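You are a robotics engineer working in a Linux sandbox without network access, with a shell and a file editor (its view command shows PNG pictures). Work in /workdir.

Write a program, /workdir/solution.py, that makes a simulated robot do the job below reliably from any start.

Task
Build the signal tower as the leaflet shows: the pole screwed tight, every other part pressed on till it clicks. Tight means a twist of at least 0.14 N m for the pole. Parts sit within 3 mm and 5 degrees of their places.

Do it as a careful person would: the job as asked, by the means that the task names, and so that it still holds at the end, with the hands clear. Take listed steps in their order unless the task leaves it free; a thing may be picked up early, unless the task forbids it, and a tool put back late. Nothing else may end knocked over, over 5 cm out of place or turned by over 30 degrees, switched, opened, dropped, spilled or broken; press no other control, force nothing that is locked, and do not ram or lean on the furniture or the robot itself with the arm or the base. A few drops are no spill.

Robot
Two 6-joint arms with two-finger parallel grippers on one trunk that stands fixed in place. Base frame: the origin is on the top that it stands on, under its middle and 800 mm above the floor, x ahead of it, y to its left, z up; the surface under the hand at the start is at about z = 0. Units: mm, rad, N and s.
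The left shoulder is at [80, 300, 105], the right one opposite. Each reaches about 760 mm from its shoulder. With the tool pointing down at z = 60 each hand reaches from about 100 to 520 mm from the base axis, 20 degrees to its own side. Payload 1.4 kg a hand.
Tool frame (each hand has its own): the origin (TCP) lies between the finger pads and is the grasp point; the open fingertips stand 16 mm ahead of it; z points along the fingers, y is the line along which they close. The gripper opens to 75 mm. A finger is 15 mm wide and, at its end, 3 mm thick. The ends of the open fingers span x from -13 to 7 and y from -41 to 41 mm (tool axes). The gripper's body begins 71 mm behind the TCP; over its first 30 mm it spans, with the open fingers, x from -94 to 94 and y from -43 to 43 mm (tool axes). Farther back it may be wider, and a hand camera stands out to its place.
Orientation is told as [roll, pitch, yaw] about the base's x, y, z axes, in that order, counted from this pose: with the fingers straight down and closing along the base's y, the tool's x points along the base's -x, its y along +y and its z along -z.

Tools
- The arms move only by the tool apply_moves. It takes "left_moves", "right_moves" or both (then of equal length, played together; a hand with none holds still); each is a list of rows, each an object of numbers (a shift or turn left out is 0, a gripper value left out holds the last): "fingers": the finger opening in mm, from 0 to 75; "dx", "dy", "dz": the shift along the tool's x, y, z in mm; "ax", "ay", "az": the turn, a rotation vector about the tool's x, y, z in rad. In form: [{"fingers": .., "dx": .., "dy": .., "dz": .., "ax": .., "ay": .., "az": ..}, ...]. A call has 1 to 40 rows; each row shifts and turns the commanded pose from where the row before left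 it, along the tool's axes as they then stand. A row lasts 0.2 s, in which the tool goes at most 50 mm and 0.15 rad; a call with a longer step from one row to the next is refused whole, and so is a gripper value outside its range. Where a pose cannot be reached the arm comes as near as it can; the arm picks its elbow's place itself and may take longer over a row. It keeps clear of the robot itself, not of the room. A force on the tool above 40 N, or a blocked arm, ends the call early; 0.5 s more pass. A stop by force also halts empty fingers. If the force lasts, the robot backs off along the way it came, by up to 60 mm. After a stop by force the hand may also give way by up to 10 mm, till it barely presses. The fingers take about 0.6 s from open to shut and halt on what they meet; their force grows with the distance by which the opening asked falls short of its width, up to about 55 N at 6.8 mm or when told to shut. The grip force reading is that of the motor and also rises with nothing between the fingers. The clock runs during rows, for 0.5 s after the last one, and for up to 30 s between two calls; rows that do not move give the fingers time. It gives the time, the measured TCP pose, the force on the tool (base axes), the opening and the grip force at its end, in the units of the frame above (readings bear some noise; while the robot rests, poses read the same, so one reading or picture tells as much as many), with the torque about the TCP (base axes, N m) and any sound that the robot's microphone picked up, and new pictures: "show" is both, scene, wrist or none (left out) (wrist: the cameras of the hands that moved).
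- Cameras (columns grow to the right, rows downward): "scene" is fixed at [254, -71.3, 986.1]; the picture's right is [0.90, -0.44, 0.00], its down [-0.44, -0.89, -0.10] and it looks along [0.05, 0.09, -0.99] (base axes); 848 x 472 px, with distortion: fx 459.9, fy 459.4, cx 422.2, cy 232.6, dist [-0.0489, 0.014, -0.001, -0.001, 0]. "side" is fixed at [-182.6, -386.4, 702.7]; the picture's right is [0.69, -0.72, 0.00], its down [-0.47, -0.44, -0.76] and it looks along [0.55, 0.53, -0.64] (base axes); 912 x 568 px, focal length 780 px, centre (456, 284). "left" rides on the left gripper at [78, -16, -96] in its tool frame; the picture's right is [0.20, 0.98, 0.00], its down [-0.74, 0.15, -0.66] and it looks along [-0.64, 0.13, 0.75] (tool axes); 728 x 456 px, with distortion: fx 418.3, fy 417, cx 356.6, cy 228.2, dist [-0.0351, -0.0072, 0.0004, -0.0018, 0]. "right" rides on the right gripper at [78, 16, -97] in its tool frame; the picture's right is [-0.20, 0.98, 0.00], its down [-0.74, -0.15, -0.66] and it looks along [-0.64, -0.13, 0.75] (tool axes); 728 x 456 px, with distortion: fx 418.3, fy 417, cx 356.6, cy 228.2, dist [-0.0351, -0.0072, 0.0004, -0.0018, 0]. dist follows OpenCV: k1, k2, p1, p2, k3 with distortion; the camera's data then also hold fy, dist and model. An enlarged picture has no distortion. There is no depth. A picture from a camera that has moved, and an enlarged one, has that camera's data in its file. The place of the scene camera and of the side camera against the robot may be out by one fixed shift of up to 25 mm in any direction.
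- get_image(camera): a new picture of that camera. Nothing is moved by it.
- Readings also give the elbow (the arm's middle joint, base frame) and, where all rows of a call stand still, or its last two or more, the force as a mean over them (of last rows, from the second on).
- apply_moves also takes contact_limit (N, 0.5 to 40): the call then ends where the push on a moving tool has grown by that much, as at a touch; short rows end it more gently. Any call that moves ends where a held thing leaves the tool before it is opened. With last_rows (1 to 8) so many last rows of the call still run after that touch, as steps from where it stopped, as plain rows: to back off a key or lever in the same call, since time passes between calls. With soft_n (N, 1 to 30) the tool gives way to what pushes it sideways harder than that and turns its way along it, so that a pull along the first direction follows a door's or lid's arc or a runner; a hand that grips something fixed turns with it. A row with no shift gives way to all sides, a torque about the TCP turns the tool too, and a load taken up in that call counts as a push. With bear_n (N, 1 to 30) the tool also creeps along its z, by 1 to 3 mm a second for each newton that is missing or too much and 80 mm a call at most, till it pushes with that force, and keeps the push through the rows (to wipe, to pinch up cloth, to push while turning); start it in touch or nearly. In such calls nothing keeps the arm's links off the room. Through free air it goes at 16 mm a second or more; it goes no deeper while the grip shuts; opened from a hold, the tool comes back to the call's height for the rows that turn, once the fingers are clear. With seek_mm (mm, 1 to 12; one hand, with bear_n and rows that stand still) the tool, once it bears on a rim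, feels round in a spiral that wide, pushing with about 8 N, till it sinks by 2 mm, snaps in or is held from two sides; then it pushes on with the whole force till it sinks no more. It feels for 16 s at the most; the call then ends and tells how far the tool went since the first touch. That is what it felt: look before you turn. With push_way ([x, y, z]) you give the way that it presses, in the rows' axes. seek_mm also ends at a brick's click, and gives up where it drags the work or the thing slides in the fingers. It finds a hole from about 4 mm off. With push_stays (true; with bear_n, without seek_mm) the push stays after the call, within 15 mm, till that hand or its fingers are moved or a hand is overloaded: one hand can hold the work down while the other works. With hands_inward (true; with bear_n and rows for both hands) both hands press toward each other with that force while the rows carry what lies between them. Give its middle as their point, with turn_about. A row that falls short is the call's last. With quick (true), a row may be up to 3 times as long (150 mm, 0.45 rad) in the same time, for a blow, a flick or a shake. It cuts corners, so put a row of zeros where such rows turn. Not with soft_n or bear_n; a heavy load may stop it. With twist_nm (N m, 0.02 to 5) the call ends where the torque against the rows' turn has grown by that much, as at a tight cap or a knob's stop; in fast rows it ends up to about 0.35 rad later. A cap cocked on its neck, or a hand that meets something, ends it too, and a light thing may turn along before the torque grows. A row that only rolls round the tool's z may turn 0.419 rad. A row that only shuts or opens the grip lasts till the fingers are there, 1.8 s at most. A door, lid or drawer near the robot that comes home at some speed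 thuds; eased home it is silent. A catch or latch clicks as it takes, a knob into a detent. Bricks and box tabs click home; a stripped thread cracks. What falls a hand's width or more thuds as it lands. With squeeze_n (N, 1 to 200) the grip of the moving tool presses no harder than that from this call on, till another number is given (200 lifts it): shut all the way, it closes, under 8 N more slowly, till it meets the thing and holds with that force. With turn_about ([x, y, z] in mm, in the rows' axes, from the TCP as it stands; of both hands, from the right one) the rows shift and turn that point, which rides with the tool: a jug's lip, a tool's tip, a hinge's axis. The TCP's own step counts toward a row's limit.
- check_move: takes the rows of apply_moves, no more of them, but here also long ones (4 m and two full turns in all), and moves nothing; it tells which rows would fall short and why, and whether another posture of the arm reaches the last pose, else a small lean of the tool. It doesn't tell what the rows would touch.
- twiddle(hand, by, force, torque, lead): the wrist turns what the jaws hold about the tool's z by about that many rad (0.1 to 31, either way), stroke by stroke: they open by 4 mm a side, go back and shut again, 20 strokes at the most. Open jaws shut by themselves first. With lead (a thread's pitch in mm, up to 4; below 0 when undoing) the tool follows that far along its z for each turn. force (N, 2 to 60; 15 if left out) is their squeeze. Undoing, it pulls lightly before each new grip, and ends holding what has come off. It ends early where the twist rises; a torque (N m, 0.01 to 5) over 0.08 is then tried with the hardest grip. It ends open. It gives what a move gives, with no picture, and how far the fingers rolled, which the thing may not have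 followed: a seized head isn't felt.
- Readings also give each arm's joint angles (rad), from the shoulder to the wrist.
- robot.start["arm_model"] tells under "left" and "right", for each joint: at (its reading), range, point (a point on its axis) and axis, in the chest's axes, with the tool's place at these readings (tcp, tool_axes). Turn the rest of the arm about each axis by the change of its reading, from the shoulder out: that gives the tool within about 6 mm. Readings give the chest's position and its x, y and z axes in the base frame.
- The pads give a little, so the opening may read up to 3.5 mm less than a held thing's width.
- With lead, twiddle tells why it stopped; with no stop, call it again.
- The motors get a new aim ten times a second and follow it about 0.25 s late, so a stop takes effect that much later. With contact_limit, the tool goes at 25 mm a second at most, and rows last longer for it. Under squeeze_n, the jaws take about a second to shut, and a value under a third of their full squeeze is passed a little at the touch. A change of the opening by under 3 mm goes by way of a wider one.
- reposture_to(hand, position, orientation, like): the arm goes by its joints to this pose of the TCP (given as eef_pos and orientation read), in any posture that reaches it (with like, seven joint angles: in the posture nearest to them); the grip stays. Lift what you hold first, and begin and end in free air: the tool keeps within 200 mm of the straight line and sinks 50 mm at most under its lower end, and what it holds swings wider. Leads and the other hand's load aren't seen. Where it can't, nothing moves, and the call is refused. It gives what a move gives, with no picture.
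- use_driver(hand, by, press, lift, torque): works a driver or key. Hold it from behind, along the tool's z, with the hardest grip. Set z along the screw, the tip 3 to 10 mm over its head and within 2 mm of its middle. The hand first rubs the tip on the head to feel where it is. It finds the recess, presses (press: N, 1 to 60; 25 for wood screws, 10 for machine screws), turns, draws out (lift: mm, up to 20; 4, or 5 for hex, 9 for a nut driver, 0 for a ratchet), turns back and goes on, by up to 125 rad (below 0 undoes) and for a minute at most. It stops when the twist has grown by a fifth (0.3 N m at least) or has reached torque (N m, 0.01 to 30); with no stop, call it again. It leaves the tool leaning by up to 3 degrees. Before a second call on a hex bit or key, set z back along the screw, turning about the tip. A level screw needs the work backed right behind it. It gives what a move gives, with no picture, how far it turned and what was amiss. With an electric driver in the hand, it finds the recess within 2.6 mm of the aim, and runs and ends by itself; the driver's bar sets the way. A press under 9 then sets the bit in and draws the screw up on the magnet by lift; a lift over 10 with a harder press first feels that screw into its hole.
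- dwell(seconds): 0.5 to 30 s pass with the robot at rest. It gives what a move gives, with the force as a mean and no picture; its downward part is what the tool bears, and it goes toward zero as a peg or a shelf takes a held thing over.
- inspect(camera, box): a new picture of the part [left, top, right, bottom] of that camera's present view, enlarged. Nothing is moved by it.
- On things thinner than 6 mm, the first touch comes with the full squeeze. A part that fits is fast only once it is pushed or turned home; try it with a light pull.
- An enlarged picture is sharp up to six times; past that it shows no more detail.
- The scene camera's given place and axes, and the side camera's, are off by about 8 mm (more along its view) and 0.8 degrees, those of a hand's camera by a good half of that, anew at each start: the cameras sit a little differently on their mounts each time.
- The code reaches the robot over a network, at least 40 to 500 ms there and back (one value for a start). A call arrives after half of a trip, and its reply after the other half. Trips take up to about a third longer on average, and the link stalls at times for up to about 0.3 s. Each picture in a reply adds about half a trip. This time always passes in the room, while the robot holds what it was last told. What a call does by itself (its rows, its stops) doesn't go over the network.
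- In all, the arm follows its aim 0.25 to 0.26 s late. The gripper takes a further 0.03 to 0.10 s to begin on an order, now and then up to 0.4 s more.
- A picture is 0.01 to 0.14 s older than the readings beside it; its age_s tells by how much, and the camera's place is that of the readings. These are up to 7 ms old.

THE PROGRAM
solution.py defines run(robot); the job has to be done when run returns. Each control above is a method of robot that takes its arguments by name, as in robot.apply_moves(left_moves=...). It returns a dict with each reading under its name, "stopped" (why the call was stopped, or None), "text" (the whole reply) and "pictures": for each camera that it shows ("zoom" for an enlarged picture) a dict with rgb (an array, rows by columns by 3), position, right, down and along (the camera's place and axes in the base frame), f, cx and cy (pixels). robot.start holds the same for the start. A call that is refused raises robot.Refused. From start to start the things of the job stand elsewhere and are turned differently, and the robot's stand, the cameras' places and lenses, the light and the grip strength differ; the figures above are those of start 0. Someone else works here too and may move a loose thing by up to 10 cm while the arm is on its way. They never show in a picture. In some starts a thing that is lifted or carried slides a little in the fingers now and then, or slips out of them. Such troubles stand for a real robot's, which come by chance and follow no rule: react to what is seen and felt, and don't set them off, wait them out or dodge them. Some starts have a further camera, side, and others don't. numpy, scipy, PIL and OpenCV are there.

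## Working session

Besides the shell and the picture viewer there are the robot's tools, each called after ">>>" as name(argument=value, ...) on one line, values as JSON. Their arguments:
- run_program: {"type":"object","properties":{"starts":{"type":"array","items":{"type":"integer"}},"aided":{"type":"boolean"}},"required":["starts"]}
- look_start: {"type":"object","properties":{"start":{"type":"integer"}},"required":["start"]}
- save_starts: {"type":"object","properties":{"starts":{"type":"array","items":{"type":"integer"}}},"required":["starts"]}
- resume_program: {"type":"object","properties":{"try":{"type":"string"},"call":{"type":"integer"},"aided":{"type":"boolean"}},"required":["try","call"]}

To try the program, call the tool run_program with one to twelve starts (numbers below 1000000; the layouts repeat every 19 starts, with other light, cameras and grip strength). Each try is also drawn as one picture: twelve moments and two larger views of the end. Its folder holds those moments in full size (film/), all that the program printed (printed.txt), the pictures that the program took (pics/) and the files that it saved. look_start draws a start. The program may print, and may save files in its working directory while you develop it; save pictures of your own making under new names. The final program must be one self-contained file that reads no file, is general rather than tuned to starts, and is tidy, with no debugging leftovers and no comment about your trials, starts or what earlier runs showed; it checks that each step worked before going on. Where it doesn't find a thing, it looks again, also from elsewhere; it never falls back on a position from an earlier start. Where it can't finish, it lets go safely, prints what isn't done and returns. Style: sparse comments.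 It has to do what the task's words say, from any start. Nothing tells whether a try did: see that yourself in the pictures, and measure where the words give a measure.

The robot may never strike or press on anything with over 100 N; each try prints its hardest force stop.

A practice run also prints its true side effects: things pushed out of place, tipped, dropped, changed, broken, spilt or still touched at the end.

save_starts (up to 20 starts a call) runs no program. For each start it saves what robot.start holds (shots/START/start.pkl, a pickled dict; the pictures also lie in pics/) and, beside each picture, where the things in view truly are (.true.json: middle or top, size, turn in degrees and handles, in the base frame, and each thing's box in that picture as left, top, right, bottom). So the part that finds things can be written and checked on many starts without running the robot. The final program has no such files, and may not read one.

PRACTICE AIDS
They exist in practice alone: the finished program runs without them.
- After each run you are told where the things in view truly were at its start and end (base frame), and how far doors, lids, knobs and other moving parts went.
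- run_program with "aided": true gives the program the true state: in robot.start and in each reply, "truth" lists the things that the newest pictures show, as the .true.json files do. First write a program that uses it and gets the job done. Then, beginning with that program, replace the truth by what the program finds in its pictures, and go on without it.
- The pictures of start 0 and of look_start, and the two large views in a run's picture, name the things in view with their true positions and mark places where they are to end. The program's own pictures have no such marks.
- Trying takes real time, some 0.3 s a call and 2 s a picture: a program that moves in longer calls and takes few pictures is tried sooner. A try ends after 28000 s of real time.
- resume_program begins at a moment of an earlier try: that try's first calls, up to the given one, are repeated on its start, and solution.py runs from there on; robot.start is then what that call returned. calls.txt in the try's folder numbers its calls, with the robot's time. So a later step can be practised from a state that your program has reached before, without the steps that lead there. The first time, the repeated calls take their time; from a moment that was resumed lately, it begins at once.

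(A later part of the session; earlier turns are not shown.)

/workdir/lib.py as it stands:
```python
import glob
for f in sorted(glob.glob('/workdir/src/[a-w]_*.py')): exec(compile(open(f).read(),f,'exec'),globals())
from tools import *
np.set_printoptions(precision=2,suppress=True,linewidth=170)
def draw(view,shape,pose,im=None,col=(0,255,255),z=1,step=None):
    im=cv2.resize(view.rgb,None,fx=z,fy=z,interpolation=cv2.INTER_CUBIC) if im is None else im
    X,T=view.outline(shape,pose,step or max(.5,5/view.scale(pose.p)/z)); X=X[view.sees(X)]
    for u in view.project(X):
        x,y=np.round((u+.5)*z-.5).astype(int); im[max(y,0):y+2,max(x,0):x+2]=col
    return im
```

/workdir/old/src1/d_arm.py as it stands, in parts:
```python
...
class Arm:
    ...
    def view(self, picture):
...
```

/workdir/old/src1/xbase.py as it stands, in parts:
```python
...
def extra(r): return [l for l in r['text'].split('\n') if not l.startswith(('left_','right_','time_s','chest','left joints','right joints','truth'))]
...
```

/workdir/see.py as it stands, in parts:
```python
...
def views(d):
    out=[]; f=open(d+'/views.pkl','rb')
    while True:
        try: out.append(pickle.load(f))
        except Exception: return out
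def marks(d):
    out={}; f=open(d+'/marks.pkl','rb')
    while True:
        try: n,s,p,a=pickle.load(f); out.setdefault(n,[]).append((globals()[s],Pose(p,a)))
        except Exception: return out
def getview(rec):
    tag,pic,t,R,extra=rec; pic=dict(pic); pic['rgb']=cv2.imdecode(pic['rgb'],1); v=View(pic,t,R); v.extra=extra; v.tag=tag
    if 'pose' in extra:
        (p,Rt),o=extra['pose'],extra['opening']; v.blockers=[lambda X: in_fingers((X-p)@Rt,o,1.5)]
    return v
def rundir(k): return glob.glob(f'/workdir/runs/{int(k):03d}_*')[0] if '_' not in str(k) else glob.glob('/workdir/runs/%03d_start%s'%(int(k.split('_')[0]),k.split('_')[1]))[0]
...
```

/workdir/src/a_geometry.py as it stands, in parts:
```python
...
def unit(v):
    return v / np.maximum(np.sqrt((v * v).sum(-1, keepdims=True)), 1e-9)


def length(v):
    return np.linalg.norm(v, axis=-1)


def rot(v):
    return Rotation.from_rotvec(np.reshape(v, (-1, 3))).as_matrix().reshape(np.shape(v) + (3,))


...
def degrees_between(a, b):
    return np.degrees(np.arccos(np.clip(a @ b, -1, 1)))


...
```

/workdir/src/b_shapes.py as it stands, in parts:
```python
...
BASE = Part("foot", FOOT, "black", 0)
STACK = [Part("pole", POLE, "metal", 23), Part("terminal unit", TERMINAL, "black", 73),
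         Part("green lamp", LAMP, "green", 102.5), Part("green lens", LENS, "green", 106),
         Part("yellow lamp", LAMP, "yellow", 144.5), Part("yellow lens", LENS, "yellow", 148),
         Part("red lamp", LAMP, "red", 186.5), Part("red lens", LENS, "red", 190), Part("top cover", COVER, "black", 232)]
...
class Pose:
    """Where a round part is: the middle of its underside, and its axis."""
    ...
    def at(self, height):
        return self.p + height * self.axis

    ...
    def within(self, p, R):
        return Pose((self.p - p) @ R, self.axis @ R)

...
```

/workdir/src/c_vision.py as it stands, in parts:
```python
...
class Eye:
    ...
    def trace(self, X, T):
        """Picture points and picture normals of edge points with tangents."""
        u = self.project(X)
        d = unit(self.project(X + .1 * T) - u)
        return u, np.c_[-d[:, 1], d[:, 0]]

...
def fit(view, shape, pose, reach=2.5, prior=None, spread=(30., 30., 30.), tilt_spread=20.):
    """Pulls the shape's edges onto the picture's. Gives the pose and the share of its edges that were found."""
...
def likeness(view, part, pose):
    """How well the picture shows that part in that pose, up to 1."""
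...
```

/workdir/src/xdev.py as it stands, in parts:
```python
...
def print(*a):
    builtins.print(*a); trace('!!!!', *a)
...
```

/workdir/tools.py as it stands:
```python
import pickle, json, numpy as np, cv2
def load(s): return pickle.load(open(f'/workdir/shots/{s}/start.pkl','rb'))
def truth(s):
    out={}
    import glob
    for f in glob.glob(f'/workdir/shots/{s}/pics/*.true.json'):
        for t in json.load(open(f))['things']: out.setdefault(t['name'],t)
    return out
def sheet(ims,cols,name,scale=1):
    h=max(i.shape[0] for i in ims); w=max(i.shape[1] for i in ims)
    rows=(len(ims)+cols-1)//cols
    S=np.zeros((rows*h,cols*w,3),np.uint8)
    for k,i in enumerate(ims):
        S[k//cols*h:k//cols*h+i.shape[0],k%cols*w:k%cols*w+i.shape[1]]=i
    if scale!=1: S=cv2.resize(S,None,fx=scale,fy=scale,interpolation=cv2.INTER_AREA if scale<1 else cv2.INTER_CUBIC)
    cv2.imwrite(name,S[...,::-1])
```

View /workdir/v/see.png

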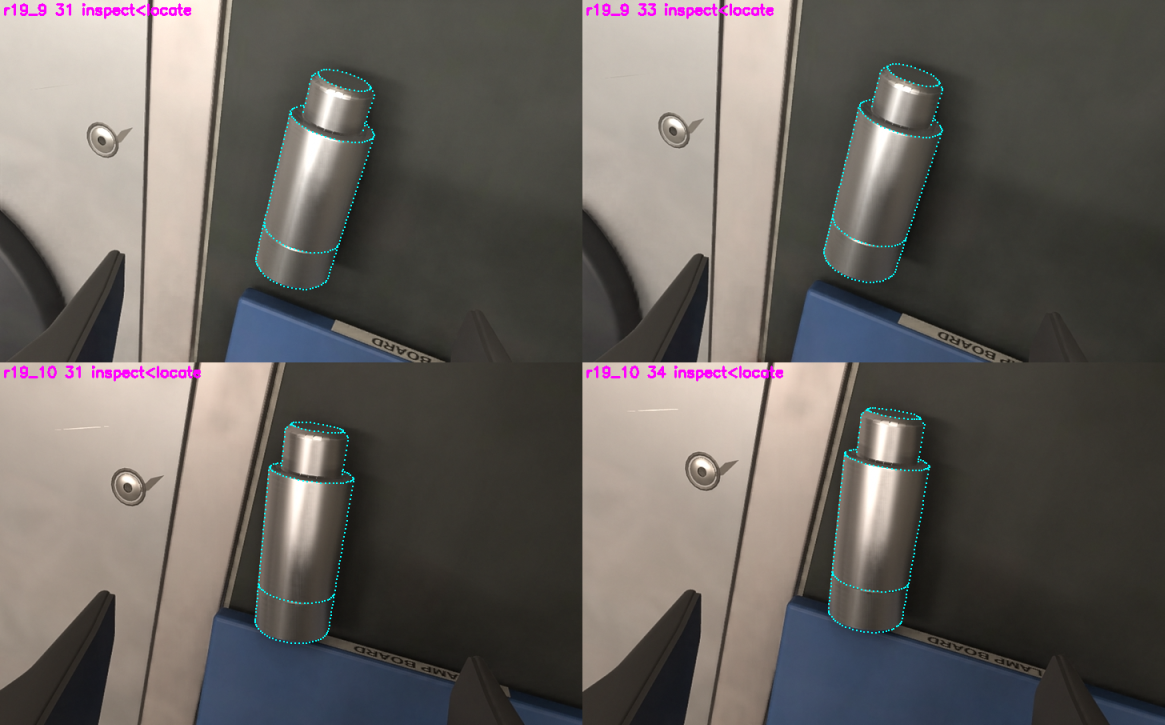

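```bash
cd /workdir; export OMP_NUM_THREADS=1 OPENBLAS_NUM_THREADS=1; for s in 1 7 8; do echo == $s; grep "hold \[\|^  plan" runs/019_start$s/trace.txt | sed -E 's/ +/ /g' | cut -c1-110 | grep -A2 "plan terminal\|plan top cover\|plan green lens" | head -12; done; python see.py r19_5 52 53 r19_8 39 40 -c 2 -z 1
```

```text
== 1
 plan terminal unit 0.9s left slant -20.0 [ 5.8 0. 21. ] q [-41. 11. 115. 45. 11. -13.] pick [0.] mount [0.] N
 view 40 hold [ 0.6 -0.1 0.6] slant -19.8 -> -19.6 y -0.8
 view 41 hold [0.6 0.4 0.3] slant -19.6 -> -19.6 y -0.3
--
 plan green lens 0.7s left slant -20.0 [ 7.9 0. 26.6] q [-40. 40. 72. 49. -4. -10.] pick [0.] mount [0.] None
 view 55 hold [ 0. -0.4 0. ] slant -19.9 -> -19.9 y -0.5
 view 56 hold [-0.1 0.1 0.1] slant -19.9 -> -20.1 y -0.4
--
 plan top cover 0.6s left slant -40.0 [ 5.8 0. 11.9] q [-37. -10. 137. 42. -18. -59.] pick [0.2] mount [0.2] N
 view 86 hold [-1.5 1.7 1.1] slant -40.2 -> -41.3 y 1.4
 view 87 hold [-0.4 -0.6 1.8] slant -41.3 -> -42.0 y 0.9
== 7
 plan terminal unit 0.7s left slant -20.0 [ 5.8 0. 21. ] q [-22. 38. 77. 54. 9. -27.] pick [0.] mount [0.] Non
 view 40 hold [0.8 0.1 1.1] slant -20.1 -> -19.7 y -0.8
 view 41 hold [-0.2 -0. -0.3] slant -19.7 -> -19.7 y -0.8
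--
 plan green lens 0.7s left slant -20.0 [ 7.9 0. 26.6] q [-49. 30. 89. 44. 9. 25.] pick [0.] mount [0.] None
 view 52 hold [-1. 0.6 0.9] slant -20.1 -> -19.8 y -0.2
 view 53 hold [ 0.7 -0.4 0.1] slant -19.8 -> -19.9 y -0.7
--
 plan top cover 0.4s right slant -40.0 [ 5.8 0. 16.9] q [71. 56. 44. 70. 21. 92.] pick [2.3] mount [0.2] None
 view 82 hold [-3. -0.2 1.8] slant -40.0 -> -39.6 y 0.0
 view 83 hold [ 0.2 -0.2 -0.5] slant -39.6 -> -39.8 y -0.2
== 8
 plan terminal unit 0.8s left slant -20.0 [ 5.8 0. 21. ] q [ 33. -18. 143. 51. -13. 30.] pick [0.] mount [0.] 
 view 40 hold [ 0.6 -0.9 -0.1] slant -20.2 -> -20.2 y -0.7
 view 41 hold [1.9 0.7 0.1] slant -20.2 -> -20.3 y 0.1
```

View /workdir/v/see.png

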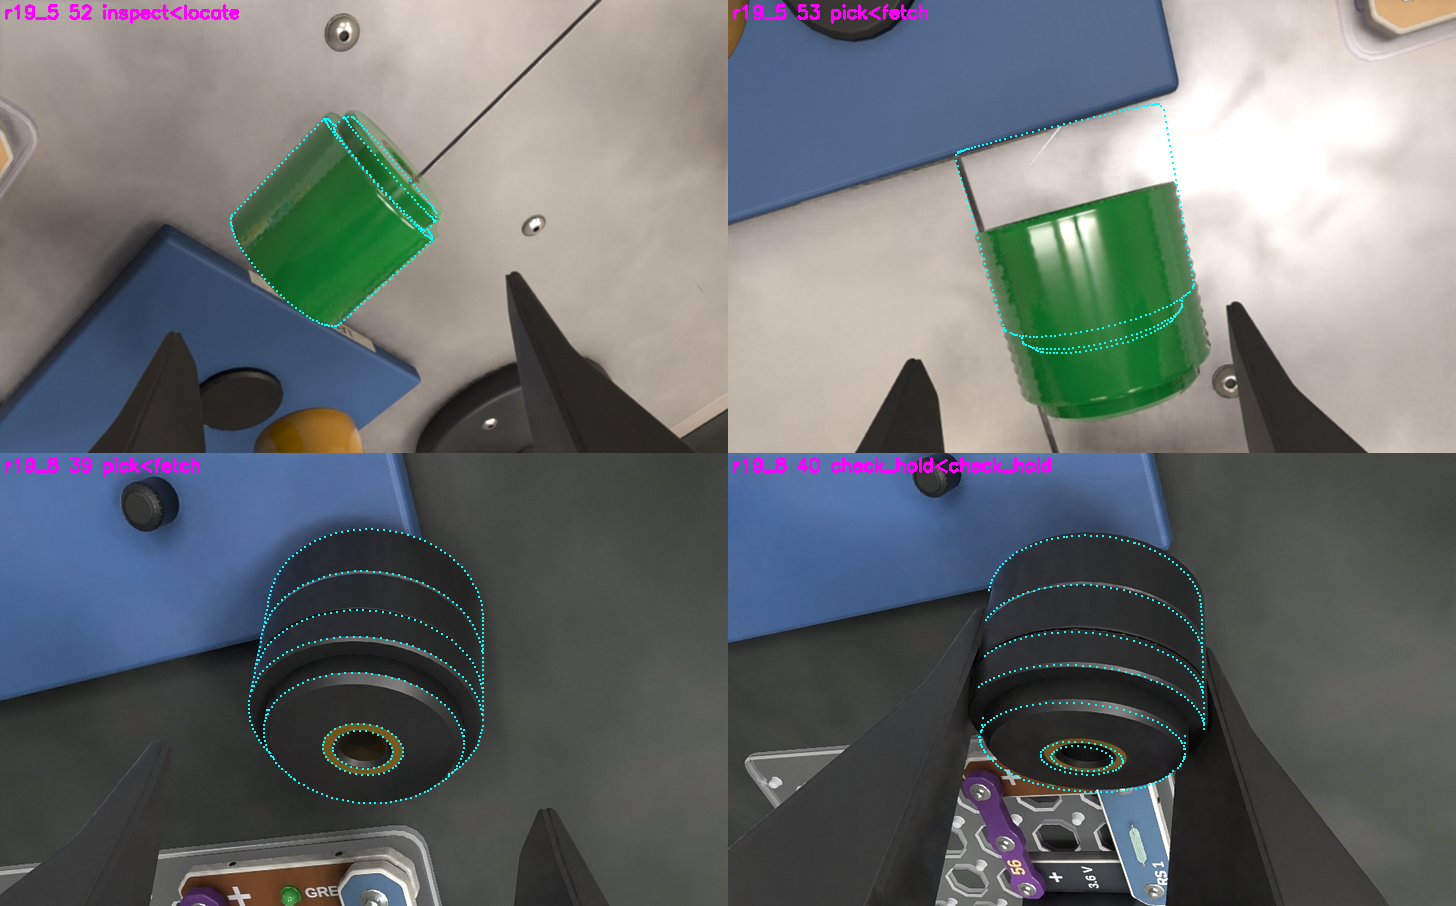

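```bash
cd /workdir; grep -ho "heard[^']*" runs/01[89]*/trace.txt | sort | uniq -c; for s in 2 3; do grep -E "^  plan|mount<add|press<" runs/019_start$s/trace.txt | sed -E 's/ +/ /g; s/\[ /[/g; s/ \]/]/g; s/ Mz.*op [0-9.]+ [0-9.]+//; s/^ plan ([a-z]+ [a-z]+).*q (\[[^]]*\]).*/PLAN \1 \2/; s/^ #[0-9]+ [0-9]+s //; s/<add//; s/<mount//' | cut -c1-110 | sed -n 8,48p; done
```

```text
      1 heard: pop
     57 heard: snap
l press [444.8 75.5 62.9] lag [-2 18 11 9 0 -5] F [0.4, 1.0, 3.4] 
l mount [445.1 75.6 63.5] lag [-1 1 0 1 0 1] F [1.2, 0.5, 0.7] 
PLAN terminal unit [-23. -14. 138. 36. -2. -4.]
l mount [446.1 75.3 119.1] lag [5 8 -8 -1 -9 -5] F [-2.5, 0.9, -1.6] 
l mount [446.7 74. 109.] lag [-1 -11 10 -9 -4 3] F [2.0, -0.4, 1.6] 
l mount [446.7 74.6 108.9] lag [0 -6 -12 0 0 2] F [1.2, 0.2, -1.2] 
l mount [446.9 73.7 109.3] lag [1 -7 -10 -5 -3 -2] F [0.3, 0.3, -0.9] 
l mount [446.7 74.2 109.2] lag [1 -5 -9 3 0 0] F [-0.1, -0.2, -1.1] 
l mount [447.1 74.6 108.3] lag [2 9 32 -30 -7 -6] F [-0.3, -0.6, 6.0] 
l press [446.8 74.2 107.4] lag [0 36 27 -4 -1 0] F [-0.4, 0.5, 7.9] 
l press [447.1 74.5 107.3] lag [3 47 9 1 -2 -3] F [-3.1, 1.7, 5.9] 
l press [447.3 75. 107.4] lag [5 36 27 -4 -2 -6] F [0.2, -1.6, 8.1] 
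l press [447. 74.9 107.4] lag [2 32 31 3 -1 -3] F [0.2, 0.1, 9.1] 
l press [446.5 73.2 107.3] lag [-1 31 32 3 0 3] F [0.2, 0.4, 7.2] 
l press [446. 72.7 107.5] lag [-3 43 14 7 0 5] F [-1.7, 2.3, 6.2] 
l press [446.6 73.3 107.2] lag [-1 44 13 -2 -1 2] F [-2.6, 1.1, 5.5] 
l press [448.1 74.5 107.1] lag [4 39 22 -19 -1 -7] F [-3.9, 0.6, 5.9] 
l press [448.1 75.2 107.5] lag [8 24 47 -21 4 -12] F [-0.2, -1.9, 8.2] 
l press [447.3 75. 107.6] lag [2 28 36 10 5 -5] F [0.2, -1.2, 8.4] 
l press [446. 72.9 107.7] lag [-6 29 35 10 6 5] F [0.6, 0.4, 8.1] 
l press [445.8 72.2 107.4] lag [-6 46 8 13 -7 8] F [-2.2, 2.3, 5.3] 
l press [446.9 72.4 107.3] lag [0 45 13 -11 -9 3] F [-3.0, 1.5, 5.7] 
l mount [446.7 76.3 119.] lag [3 11 -13 3 -4 -9] F [-2.1, 1.8, -2.1] 
l mount [446.6 75. 109.2] lag [-1 -13 15 -16 2 -6] F [1.0, -0.6, -0.7] 
l mount [447.3 76.4 108.5] lag [2 -11 6 -9 -4 -4] F [1.2, -1.3, 0.6] 
l mount [447.2 74.6 110.6] lag [-1 -8 -5 -9 -1 -4] F [-1.2, 0.6, -2.1] 
l mount [447.8 76.1 109.2] lag [2 -11 11 -10 -4 -5] F [1.2, -1.3, 1.5] 
l mount [446.9 75.2 108.1] lag [-3 10 29 -29 3 -3] F [0.4, -0.4, 5.7] 
l press [447. 75.5 107.5] lag [0 37 25 -4 1 -1] F [0.4, 0.0, 7.6] 
l press [447.2 75.9 107.3] lag [2 46 10 -2 0 -5] F [-2.3, 1.9, 5.4] 
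l press [447.5 76.2 107.6] lag [4 34 30 -9 1 -7] F [-0.2, -0.8, 8.2] 
l press [447.2 76.2 107.6] lag [1 29 37 -5 1 -4] F [-0.6, -0.6, 9.0] 
l press [446.1 74.8 107.4] lag [-2 37 23 7 4 3] F [0.6, -0.6, 8.6] 
l press [445.7 74.1 107.3] lag [-4 46 9 9 4 5] F [-1.0, 0.7, 5.6] 
l press [446.2 74.3 107.3] lag [-1 48 8 0 3 2] F [-3.6, 1.7, 5.6] 
l press [447.6 76.3 107.2] lag [4 48 9 -12 0 -7] F [-3.0, 1.1, 4.3] 
l press [447.7 76.8 107.5] lag [7 33 32 -12 8 -10] F [0.5, -0.9, 8.8] 
l press [446.9 76.5 107.4] lag [2 27 38 4 8 -5] F [0.7, -0.6, 8.1] 
l press [445.8 74.4 107.6] lag [-6 27 39 3 7 5] F [0.2, 0.2, 6.8] 
l press [445.8 73.6 107.3] lag [-7 39 21 -2 -3 9] F [-1.8, 1.3, 5.0] 
l press [446.4 74. 107.] lag [-1 45 12 -15 -6 1] F [-2.0, 1.5, 6.1] 
l press [250.3 -1.9 60.6] lag [-2 16 4 12 3 1] F [0.2, 1.1, 2.4] 
l mount [250.5 -2. 60.9] lag [0 1 -1 1 -1 0] F [1.8, -0.2, 0.8] 
PLAN terminal unit [-19. 0. 125. 45. 0. 0.]
l mount [250.5 -3.1 118.1] lag [5 7 -11 3 -5 -6] F [-0.8, 0.4, -0.8] 
l mount [250.1 -3.5 107.8] lag [1 -11 6 -7 1 -1] F [0.8, -1.6, -0.3] 
l mount [250.6 -3. 108.] lag [4 -9 -15 5 -4 -3] F [-0.2, 0.1, -1.9] 
l mount [251.3 -4.3 109.1] lag [0 -11 -11 -4 -4 -3] F [-1.0, 1.0, -0.9] 
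l mount [251.3 -3.8 109.] lag [-1 -9 -1 5 -3 -2] F [0.1, -0.3, 1.1] 
l mount [250.5 -4.2 105.9] lag [-1 10 38 -37 0 0] F [-0.7, -1.0, 8.5] 
l press [250.8 -3.8 105.7] lag [0 31 28 -22 -1 -1] F [0.4, 0.5, 9.2] 
l press [250.9 -3.5 105.6] lag [7 36 21 -22 -1 -6] F [-2.4, 2.3, 7.4] 
l press [251. -3.4 105.6] lag [6 26 34 -23 -1 -7] F [-0.8, -0.4, 8.6] 
l press [250.4 -3.6 105.7] lag [1 26 35 -17 0 0] F [0.0, -0.9, 8.9] 
l press [249.6 -4.3 105.7] lag [-3 32 27 -14 0 7] F [-0.1, 0.0, 7.8] 
l press [249.7 -4.4 105.7] lag [-3 42 14 -14 0 7] F [-1.0, 2.3, 7.7] 
l press [250.8 -3.8 105.5] lag [0 41 14 -20 0 1] F [-1.3, 2.2, 6.9] 
l press [251.5 -3.6 105.5] lag [10 38 18 -24 3 -9] F [-2.6, 0.7, 6.2] 
l press [251.6 -3.1 105.6] lag [9 23 38 -21 4 -11] F [0.5, -1.4, 9.4] 
l press [251.2 -2.4 94.5] lag [-4 4 20 10 5 5] F [2.8, -1.4, 5.1] ['heard: snap']
l mount [251.5 -2.5 94.6] lag [-2 2 -2 3 2 1] F [2.2, -1.6, 1.3] 
PLAN green lamp [69. 50. 52. 57. 2. 5.]
r mount [255. -3.5 148.5] lag [-6 -12 11 -11 -6 -6] F [1.0, 0.9, 0.9] 
r mount [255.2 -3.7 139.] lag [-2 -13 11 -11 -1 -3] F [0.7, 0.9, 1.0] 
r mount [255.4 -2.1 140.1] lag [-1 -9 -8 -2 -4 1] F [0.7, 1.1, 0.2] 
r mount [255.4 -3.5 140.] lag [-4 -2 -9 6 0 0] F [-1.1, 0.6, 0.0] 
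r mount [255.4 -3. 130.4] lag [0 -7 15 -12 -4 -5] F [0.9, 1.2, 1.5] 
r press [255.2 -2.9 129.] lag [-1 15 8 15 0 -1] F [0.2, 1.7, 1.4] ['heard: snap']
r mount [255.3 -2.6 129.4] lag [1 1 0 1 -1 1] F [0.8, -0.4, -1.5] 
PLAN green lens [31. 22. 100. 38. 1. 4.]
r mount [249.9 -7.9 171.8] lag [4 4 12 -22 -7 -5] F [-0.6, -0.1, 0.0] 
r mount [251.1 -7.6 163.2] lag [0 -12 6 -12 -6 1] F [1.0, 0.2, 0.9] 
r mount [252. -4.6 167.4] lag [3 -9 -3 -10 -8 -4] F [0.4, 1.7, 0.3] 
r mount [252. -7.4 163.3] lag [1 -7 4 -5 -3 0] F [0.8, 0.1, -0.8] 
r mount [250.6 -7.1 165.6] lag [3 1 -12 1 4 6] F [-0.8, -1.5, -1.7] 
r mount [252.1 -6.3 136.3] lag [-1 -10 17 -15 -1 5] F [1.3, 1.1, 2.5] 
r press [251.4 -6.4 134.7] lag [1 12 11 10 -2 2] F [1.0, 0.1, 3.2] ['heard: snap']
r mount [251.1 -6.1 135.] lag [-1 0 2 -1 0 1] F [0.3, 0.5, 0.4] 
PLAN yellow lamp [-7. 1. 127. 22. 5. 7.]
l mount [250.2 2. 193.7] lag [-2 -5 8 -10 -9 -9] F [0.3, -1.1, 1.5] 
l mount [251. 2. 185.8] lag [0 -9 6 -5 -7 -5] F [0.8, -1.2, 0.9] 
l mount [249.4 1.8 185.4] lag [-1 6 -17 9 -6 -1] F [0.0, 2.2, -0.5] 
```

```bash
cd /workdir; export OMP_NUM_THREADS=1 OPENBLAS_NUM_THREADS=1; for s in 1 2 3 4 6 7 8; do echo "== $s $(grep -h 'calibrated' runs/019_start$s/trace.txt | cut -c1-60)"; grep -E "refind foot" runs/019_start$s/trace.txt | sed -n '15,20p' | sed -E 's/ +/ /g'; done; python see.py r19_2 $(grep -E "refind foot" runs/019_start2/trace.txt | sed -n '17p' | awk '{print $2-1, $2}') r19_8 $(grep -E "refind foot" runs/019_start8/trace.txt | sed -n '17p' | awk '{print $2-1, $2}') -c 2
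```

```text
== 1   calibrated 1.8s foot [277.4   9.4   0. ] truth (array([275
 view 35 refind foot [ 1.8 -1.1 0.1] turned 0.3 share 0.82 like 0.68
 view 36 refind foot [ 0.7 1.9 -0.3] turned 0.3 share 0.94 like 0.89
 view 42 refind foot [-1.5 -3. 0.5] turned 0.2 share 0.80 like 0.93
 view 45 refind foot [ 0.6 -0. 0.3] turned 0.2 share 0.79 like 0.93
== 2   calibrated 2.0s foot [447.   74.6   0. ] truth (array([449
 view 35 refind foot [ 0. 0. -0.] turned 0.3 share 0.88 like 0.64
 view 36 refind foot [ 0.8 -0.7 0.2] turned 0.3 share 0.75 like 0.92
 view 42 refind foot [ 0.9 0.3 -1.1] turned 0.3 share 0.75 like 0.90
 view 45 refind foot [ 0.5 1.2 -1.1] turned 0.3 share 0.71 like 0.89
 view 48 refind foot [-0.3 -0.3 -1.2] turned 0.4 share 0.72 like 0.89
 view 51 refind foot [-0.4 -0.6 -0.9] turned 0.4 share 0.75 like 0.89
== 3   calibrated 2.0s foot [251.   -4.2   0. ] truth (array([249
 view 35 refind foot [ 1.5 -1.7 -0.9] turned 0.3 share 0.85 like 0.81
 view 36 refind foot [-0.8 1.6 -0.1] turned 0.3 share 0.97 like 0.93
 view 42 refind foot [ 0.4 -1.6 -0.1] turned 0.4 share 0.77 like 0.79
== 4   calibrated 1.9s foot [357.3 135.2   0. ] truth (array([359
 view 38 refind foot [ 4.5 2.6 -0.2] turned 0.2 share 0.73 like 0.66
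 view 39 refind foot [-1.2 -1.9 -0.7] turned 0.3 share 0.71 like 0.89
 view 45 refind foot [-0.9 -1.9 -0. ] turned 0.3 share 0.79 like 0.92
== 6   calibrated 2.1s foot [239.8 -25.7   0. ] truth (array([236
 view 35 refind foot [3. 0. 0.7] turned 0.5 share 0.86 like 0.71
 view 36 refind foot [-1.9 1.2 -1.2] turned 0.4 share 0.74 like 0.94
 view 42 refind foot [ 0.5 -2.4 0.8] turned 0.4 share 0.79 like 0.92
 view 45 refind foot [-0.1 0.1 0.4] turned 0.4 share 0.77 like 0.92
== 7   calibrated 1.9s foot [287.7  73.    0. ] truth (array([290
 view 35 refind foot [ 2.2 -2.2 -1. ] turned 0.4 share 0.85 like 0.72
 view 36 refind foot [ 0.5 1. -1. ] turned 0.3 share 0.78 like 0.90
 view 42 refind foot [-1.3 -1.3 0.4] turned 0.3 share 0.75 like 0.91
== 8   calibrated 2.1s foot [229.1  48.9   0. ] truth (array([240
 view 35 refind foot [ 1.5 -0.3 -0.2] turned 0.2 share 0.85 like 0.69
 view 36 refind foot [-0.5 0.6 -0.6] turned 0.3 share 0.99 like 0.88
 view 42 refind foot [ 2.1 -4. -0.2] turned 0.0 share 0.80 like 0.93
 view 45 refind foot [ 0.2 0.6 -0.5] turned 0.1 share 0.80 like 0.92
 view 48 refind foot [-0.1 -0.3 -0.5] turned 0.1 share 0.77 like 0.92
 view 51 refind foot [ 0.7 0.4 -0.3] turned 0.1 share 0.79 like 0.91
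```

View /workdir/v/see.png

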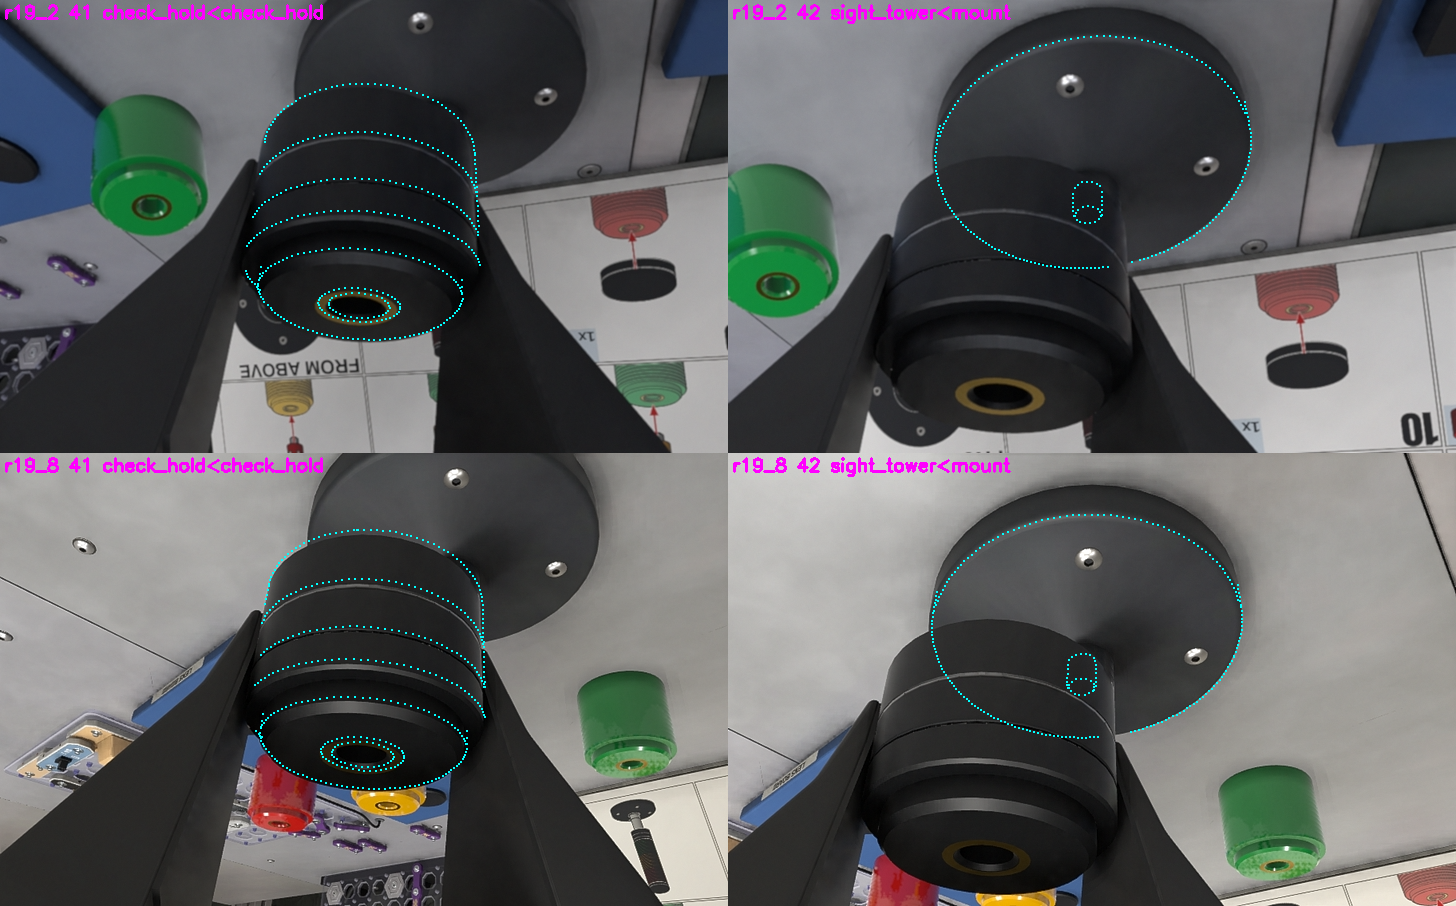

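```bash
cd /workdir; export OMP_NUM_THREADS=1 OPENBLAS_NUM_THREADS=1; cat > an50.py <<'E'
from see import *
rng=np.random.default_rng(0); ims=[]
for r,n in (('19_2',41),('19_8',41)):
    d=rundir(r); v=getview(views(d)[n]); sh,P=marks(d)[n][-1]; part=STACK[1]; p,R=v.extra['pose']; out=[]
    for i in range(40):
        ax=rot(rng.normal(size=3)*.03)@P.axis; m=P.at(19)+v.R@(rng.normal(size=3)*[.7,.7,3])
        Q,share=fit(v,sh,Pose(m-19*ax,ax),reach=1.5); h=Q.within(p,R); out.append((likeness(v,part,Q),share,h.p,np.degrees(np.arcsin(h.axis[:2])),Q))
    out.sort(key=lambda o:-o[0]); h=P.within(p,R); print('used',round(likeness(v,part,P),2),h.p,np.degrees(np.arcsin(h.axis[:2])))
    for o in out[::4]: print('   ',round(o[0],2),round(o[1],2),o[2],o[3])
    g=v.rgb; v.rgb=np.uint8(255*(g/255.)**.55); im=draw(v,sh,out[0][4],z=2.4,step=1.5); ims.append(im[150:900,500:1250])
sheet(ims,2,'v/see.png',1)
E
python an50.py
```

```text
used 0.15 [ 6.38  1.26 21.23] [-20.25   0.  ]
    0.75 0.94 [ 5.49  0.85 20.98] [-20.24   0.1 ]
    0.75 0.94 [ 5.5   0.85 20.98] [-20.24   0.1 ]
    0.75 0.93 [ 5.5   0.86 20.98] [-20.25   0.1 ]
    0.75 0.94 [ 5.5   0.85 20.97] [-20.24   0.1 ]
    0.75 0.93 [ 5.5   0.86 20.98] [-20.25   0.09]
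    0.75 0.93 [ 5.5   0.86 20.98] [-20.25   0.09]
    0.75 0.94 [ 5.5   0.85 20.98] [-20.25   0.1 ]
    0.75 0.93 [ 5.5   0.86 20.98] [-20.25   0.1 ]
    0.47 0.55 [ 5.2   0.32 21.1 ] [-19.05   2.32]
    0.3 0.48 [ 5.79  0.66 20.77] [-18.83   2.51]
used 0.13 [ 8.43  0.07 21.04] [-20.3   0. ]
    0.82 0.98 [ 7.11  0.09 21.21] [-20.25  -0.04]
    0.82 0.98 [ 7.11  0.09 21.21] [-20.25  -0.04]
    0.82 0.98 [ 7.11  0.09 21.21] [-20.25  -0.04]
    0.82 0.98 [ 7.11  0.09 21.21] [-20.25  -0.04]
    0.82 0.98 [ 7.11  0.09 21.21] [-20.25  -0.04]
    0.82 0.98 [ 7.11  0.09 21.21] [-20.26  -0.04]
    0.82 0.98 [ 7.11  0.09 21.21] [-20.26  -0.04]
    0.82 0.98 [ 7.11  0.09 21.21] [-20.26  -0.04]
    0.82 0.98 [ 7.11  0.1  21.21] [-20.25  -0.04]
    0.28 0.45 [ 7.24  0.15 21.08] [-17.83  -1.06]
```

View /workdir/v/see.png

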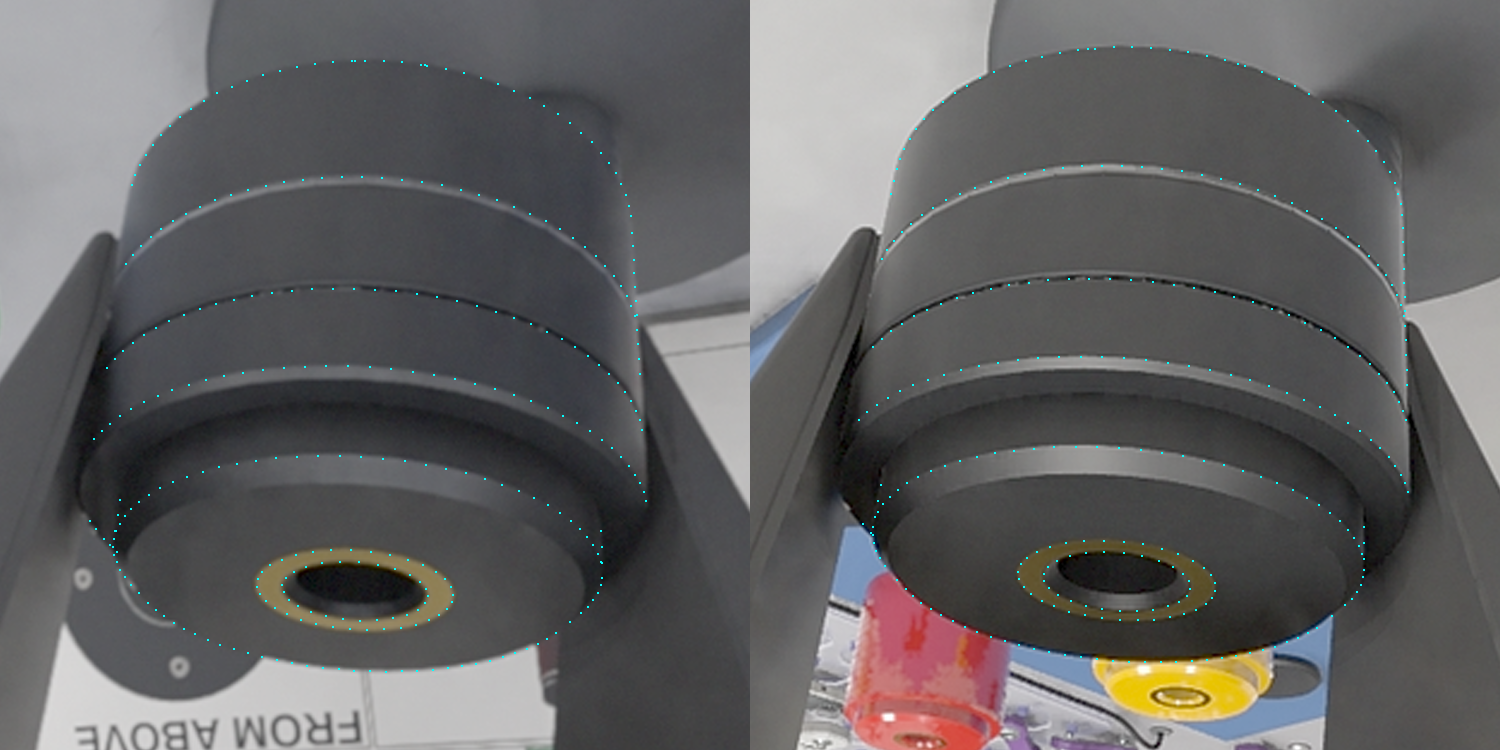

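```bash
cd /workdir; export OMP_NUM_THREADS=1 OPENBLAS_NUM_THREADS=1; cat > an51.py <<'E'
from see import *
import time,re,sys
def polish(view, part, pose, rounds=16, scale=1., **prior):
    shape, random = part.shape, np.random.default_rng(0)
    half = shape.height / 2
    best = fit(view, shape, pose, **prior)[0]
    score = likeness(view, part, best)
    for k in range(rounds):
        size = scale * (1 + k % 3)
        axis = rot(random.normal(size=3) * .03 * size) @ best.axis
        sight = unit(best.at(half) - view.t)
        middle = best.at(half) + size * (.5 * random.normal(size=3) + 2 * random.normal() * sight)
        other = fit(view, shape, Pose(middle - half * axis, axis), **prior)[0]
        merit = likeness(view, part, other)
        if merit > score: best, score = other, merit
    return best, score
if __name__=='__main__':
  out=[]
  for s in map(int,sys.argv[1:]):
    d=rundir(f'19_{s}'); V,M=views(d),marks(d); tr=open(d+'/trace.txt').read(); part=None; names={}
    for m in re.finditer(r'view (\d+) (?:search|refind) ([a-z]+(?: [a-z]+)?)|view (\d+) hold|plan ([a-z]+(?: [a-z]+)?)',tr):
        if m[4]: part=m[4]
        elif m[3]: names[int(m[3])]=part
        else: names[int(m[1])]=m[2]
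    for n,name in names.items():
        if n<30 or V[n][0].startswith('sight'): continue
        part=[p for p in STACK+[BASE] if p.name==name][0]; v=getview(V[n]); P=M[n][-1][1]; t=time.time()
        P=fit(v,part.shape,P,reach=1.5)[0]; s0=likeness(v,part,P); Q,s1=polish(v,part,P); h=part.shape.height/2
        out.append((s,n,V[n][0].split('<')[0],name,s0,s1,length(Q.at(h)-P.at(h)),degrees_between(P.axis,Q.axis),time.time()-t,P,Q))
  pickle.dump(out,open(f'pol{sys.argv[1]}.pkl','wb'))
E
python an51.py 1 2 3 4 & python an51.py 5 6 7 8; wait; python - <<'E'
from lib import *
O=pickle.load(open('pol1.pkl','rb'))+pickle.load(open('pol5.pkl','rb'))
print(len(O),'time',np.mean([o[8] for o in O]))
for tag in ('inspect','pick','check_hold'):
  for k in ('pole','terminal','lamp','lens','cover'):
    S=np.array([o[4:8] for o in O if o[2]==tag and k in o[3]]); print(tag,k,len(S),'like min/med',np.percentile(S[:,0],[0,50]),'after',np.percentile(S[:,1],[0,10,50]),'moved>1mm',(S[:,2]>1).sum(),'max',S[:,2].max().round(1),S[:,3].max().round(1))
for o in O:
    if o[6]>1.5 or o[7]>2 or o[5]<.5: print(*o[:4],np.round(o[4:8],2))
E
```

```text
283 time 2.2465197391307816
inspect pole 9 like min/med [0.7  0.76] after [0.7  0.71 0.76] moved>1mm 1 max 1.4 0.5
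inspect terminal 8 like min/med [0.72 0.78] after [0.72 0.75 0.78] moved>1mm 0 max 0.0 0.0
inspect lamp 20 like min/med [0.68 0.78] after [0.68 0.74 0.78] moved>1mm 0 max 0.2 0.1
inspect lens 32 like min/med [0.57 0.83] after [0.58 0.62 0.83] moved>1mm 6 max 2.1 3.2
inspect cover 7 like min/med [0.81 0.86] after [0.81 0.82 0.86] moved>1mm 0 max 0.7 3.1
pick pole 9 like min/med [0.59 0.68] after [0.59 0.6  0.7 ] moved>1mm 4 max 1.6 0.8
pick terminal 8 like min/med [0.78 0.82] after [0.78 0.79 0.82] moved>1mm 0 max 0.0 0.0
pick lamp 19 like min/med [0.57 0.82] after [0.57 0.71 0.82] moved>1mm 0 max 0.1 0.1
pick lens 22 like min/med [-0.25  0.78] after [-0.17 -0.07  0.78] moved>1mm 3 max 10.5 9.1
pick cover 6 like min/med [0.64 0.73] after [0.68 0.71 0.75] moved>1mm 2 max 2.0 3.0
check_hold pole 17 like min/med [0.32 0.72] after [0.47 0.61 0.76] moved>1mm 2 max 4.8 5.1
check_hold terminal 29 like min/med [0.74 0.8 ] after [0.74 0.75 0.8 ] moved>1mm 0 max 0.0 0.0
check_hold lamp 38 like min/med [0.08 0.74] after [0.59 0.68 0.75] moved>1mm 4 max 6.5 8.0
check_hold lens 36 like min/med [0.41 0.71] after [0.61 0.65 0.72] moved>1mm 1 max 1.5 3.0
check_hold cover 23 like min/med [0.45 0.62] after [0.53 0.59 0.63] moved>1mm 10 max 8.8 3.2
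1 50 check_hold green lamp [0.73 0.75 0.46 2.33]
1 62 check_hold yellow lamp [0.08 0.73 4.64 6.84]
1 74 check_hold red lamp [0.31 0.67 1.54 8.03]
1 85 pick top cover [0.72 0.75 1.16 3.  ]
1 86 check_hold top cover [0.62 0.76 6.46 2.17]
1 87 check_hold top cover [0.56 0.56 7.73 2.77]
1 93 check_hold top cover [0.53 0.6  1.79 0.57]
2 62 check_hold green lens [0.51 0.69 0.39 2.08]
2 73 check_hold yellow lens [0.62 0.72 0.41 2.31]
2 74 check_hold yellow lens [0.63 0.71 0.4  2.29]
2 89 inspect top cover [0.83 0.84 0.59 3.08]
2 92 check_hold top cover [0.52 0.6  8.77 0.79]
3 80 inspect top cover [0.86 0.87 0.74 2.69]
3 83 check_hold top cover [0.45 0.53 4.85 1.2 ]
4 33 check_hold pole [0.43 0.47 4.83 5.05]
4 36 check_hold pole [0.32 0.7  2.93 0.97]
4 56 check_hold green lens [0.41 0.69 0.65 3.  ]
4 62 check_hold yellow lamp [0.61 0.72 6.51 3.26]
4 69 check_hold yellow lens [0.49 0.72 1.52 2.72]
4 86 check_hold top cover [0.66 0.72 4.68 3.24]
4 87 check_hold top cover [0.62 0.65 2.74 1.07]
5 52 inspect green lens [0.57 0.58 1.94 3.21]
5 53 pick green lens [-0.21 -0.17  0.57  1.61]
5 56 pick green lens [-0.25 -0.04 10.51  9.13]
5 59 pick green lens [-0.18 -0.13  9.8   6.37]
5 61 inspect green lens [0.59 0.63 1.86 2.23]
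5 64 inspect green lens [0.58 0.64 2.07 2.3 ]
5 67 inspect green lens [0.59 0.63 1.59 2.13]
5 72 pick green lens [-0.18 -0.08  1.71  7.64]
5 74 inspect green lens [0.57 0.62 1.54 2.01]
5 77 inspect green lens [0.57 0.61 1.44 2.15]
6 84 pick top cover [0.68 0.76 2.05 0.7 ]
6 85 check_hold top cover [0.62 0.59 4.23 1.58]
7 32 pick pole [0.68 0.7  1.59 0.09]
7 58 check_hold yellow lamp [0.73 0.74 0.49 2.06]
7 70 check_hold red lamp [0.6  0.68 5.32 2.15]
7 89 check_hold top cover [0.62 0.59 7.04 2.57]
```

```bash
cd /workdir; export OMP_NUM_THREADS=1 OPENBLAS_NUM_THREADS=1; cat > an52.py <<'E'
from see import *
O=pickle.load(open('pol1.pkl','rb'))+pickle.load(open('pol5.pkl','rb')); ims=[]
for s,n in ((1,86),(2,92),(3,83),(7,89),(1,62),(4,62),(4,33),(7,70)):
    o=[o for o in O if o[:2]==(s,n)][0]; v=getview(views(rundir(f'19_{s}'))[n]); sh=[p for p in STACK if p.name==o[3]][0].shape
    v.rgb=np.uint8(255*(v.rgb/255.)**.6); im=draw(v,sh,o[9],col=(255,0,0),step=2.5); draw(v,sh,o[10],im,step=2.5); ims.append(im[:,110:620])
    p,R=v.extra['pose']; print(s,n,v.extra['held'][1],o[9].within(p,R).p,o[10].within(p,R).p)
sheet(ims,4,'v/see.png',.85)
E
python an52.py
```

```text
1 86 [ 6.13 -0.29 12.3 ] [ 4.87 -0.71 13.47] [ 0.76 -0.56 18.85]
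2 92 [ 3.85  1.51 24.37] [ 6.    1.15 21.32] [ 0.47  1.45 28.22]
3 83 [ 5.93  0.44 23.66] [ 7.09 -0.05 21.57] [ 3.86 -0.07 24.97]
7 89 [ 1.65 -0.02 19.06] [ 1.61 -0.34 19.57] [-2.74 -0.39 25.52]
1 62 [23.29 -1.14 10.47] [22.06  1.06 15.4 ] [22.72 -0.95 11.09]
4 62 [12.14 -0.11 27.98] [13.16 -0.58 25.07] [10.65 -0.15 30.26]
4 33 [27.29  0.18  9.98] [24.47 -0.12 17.05] [28.29 -0.46 11.92]
7 70 [11.3  -1.01 28.81] [13.29 -0.19 24.51] [11.27  0.34 28.87]
```

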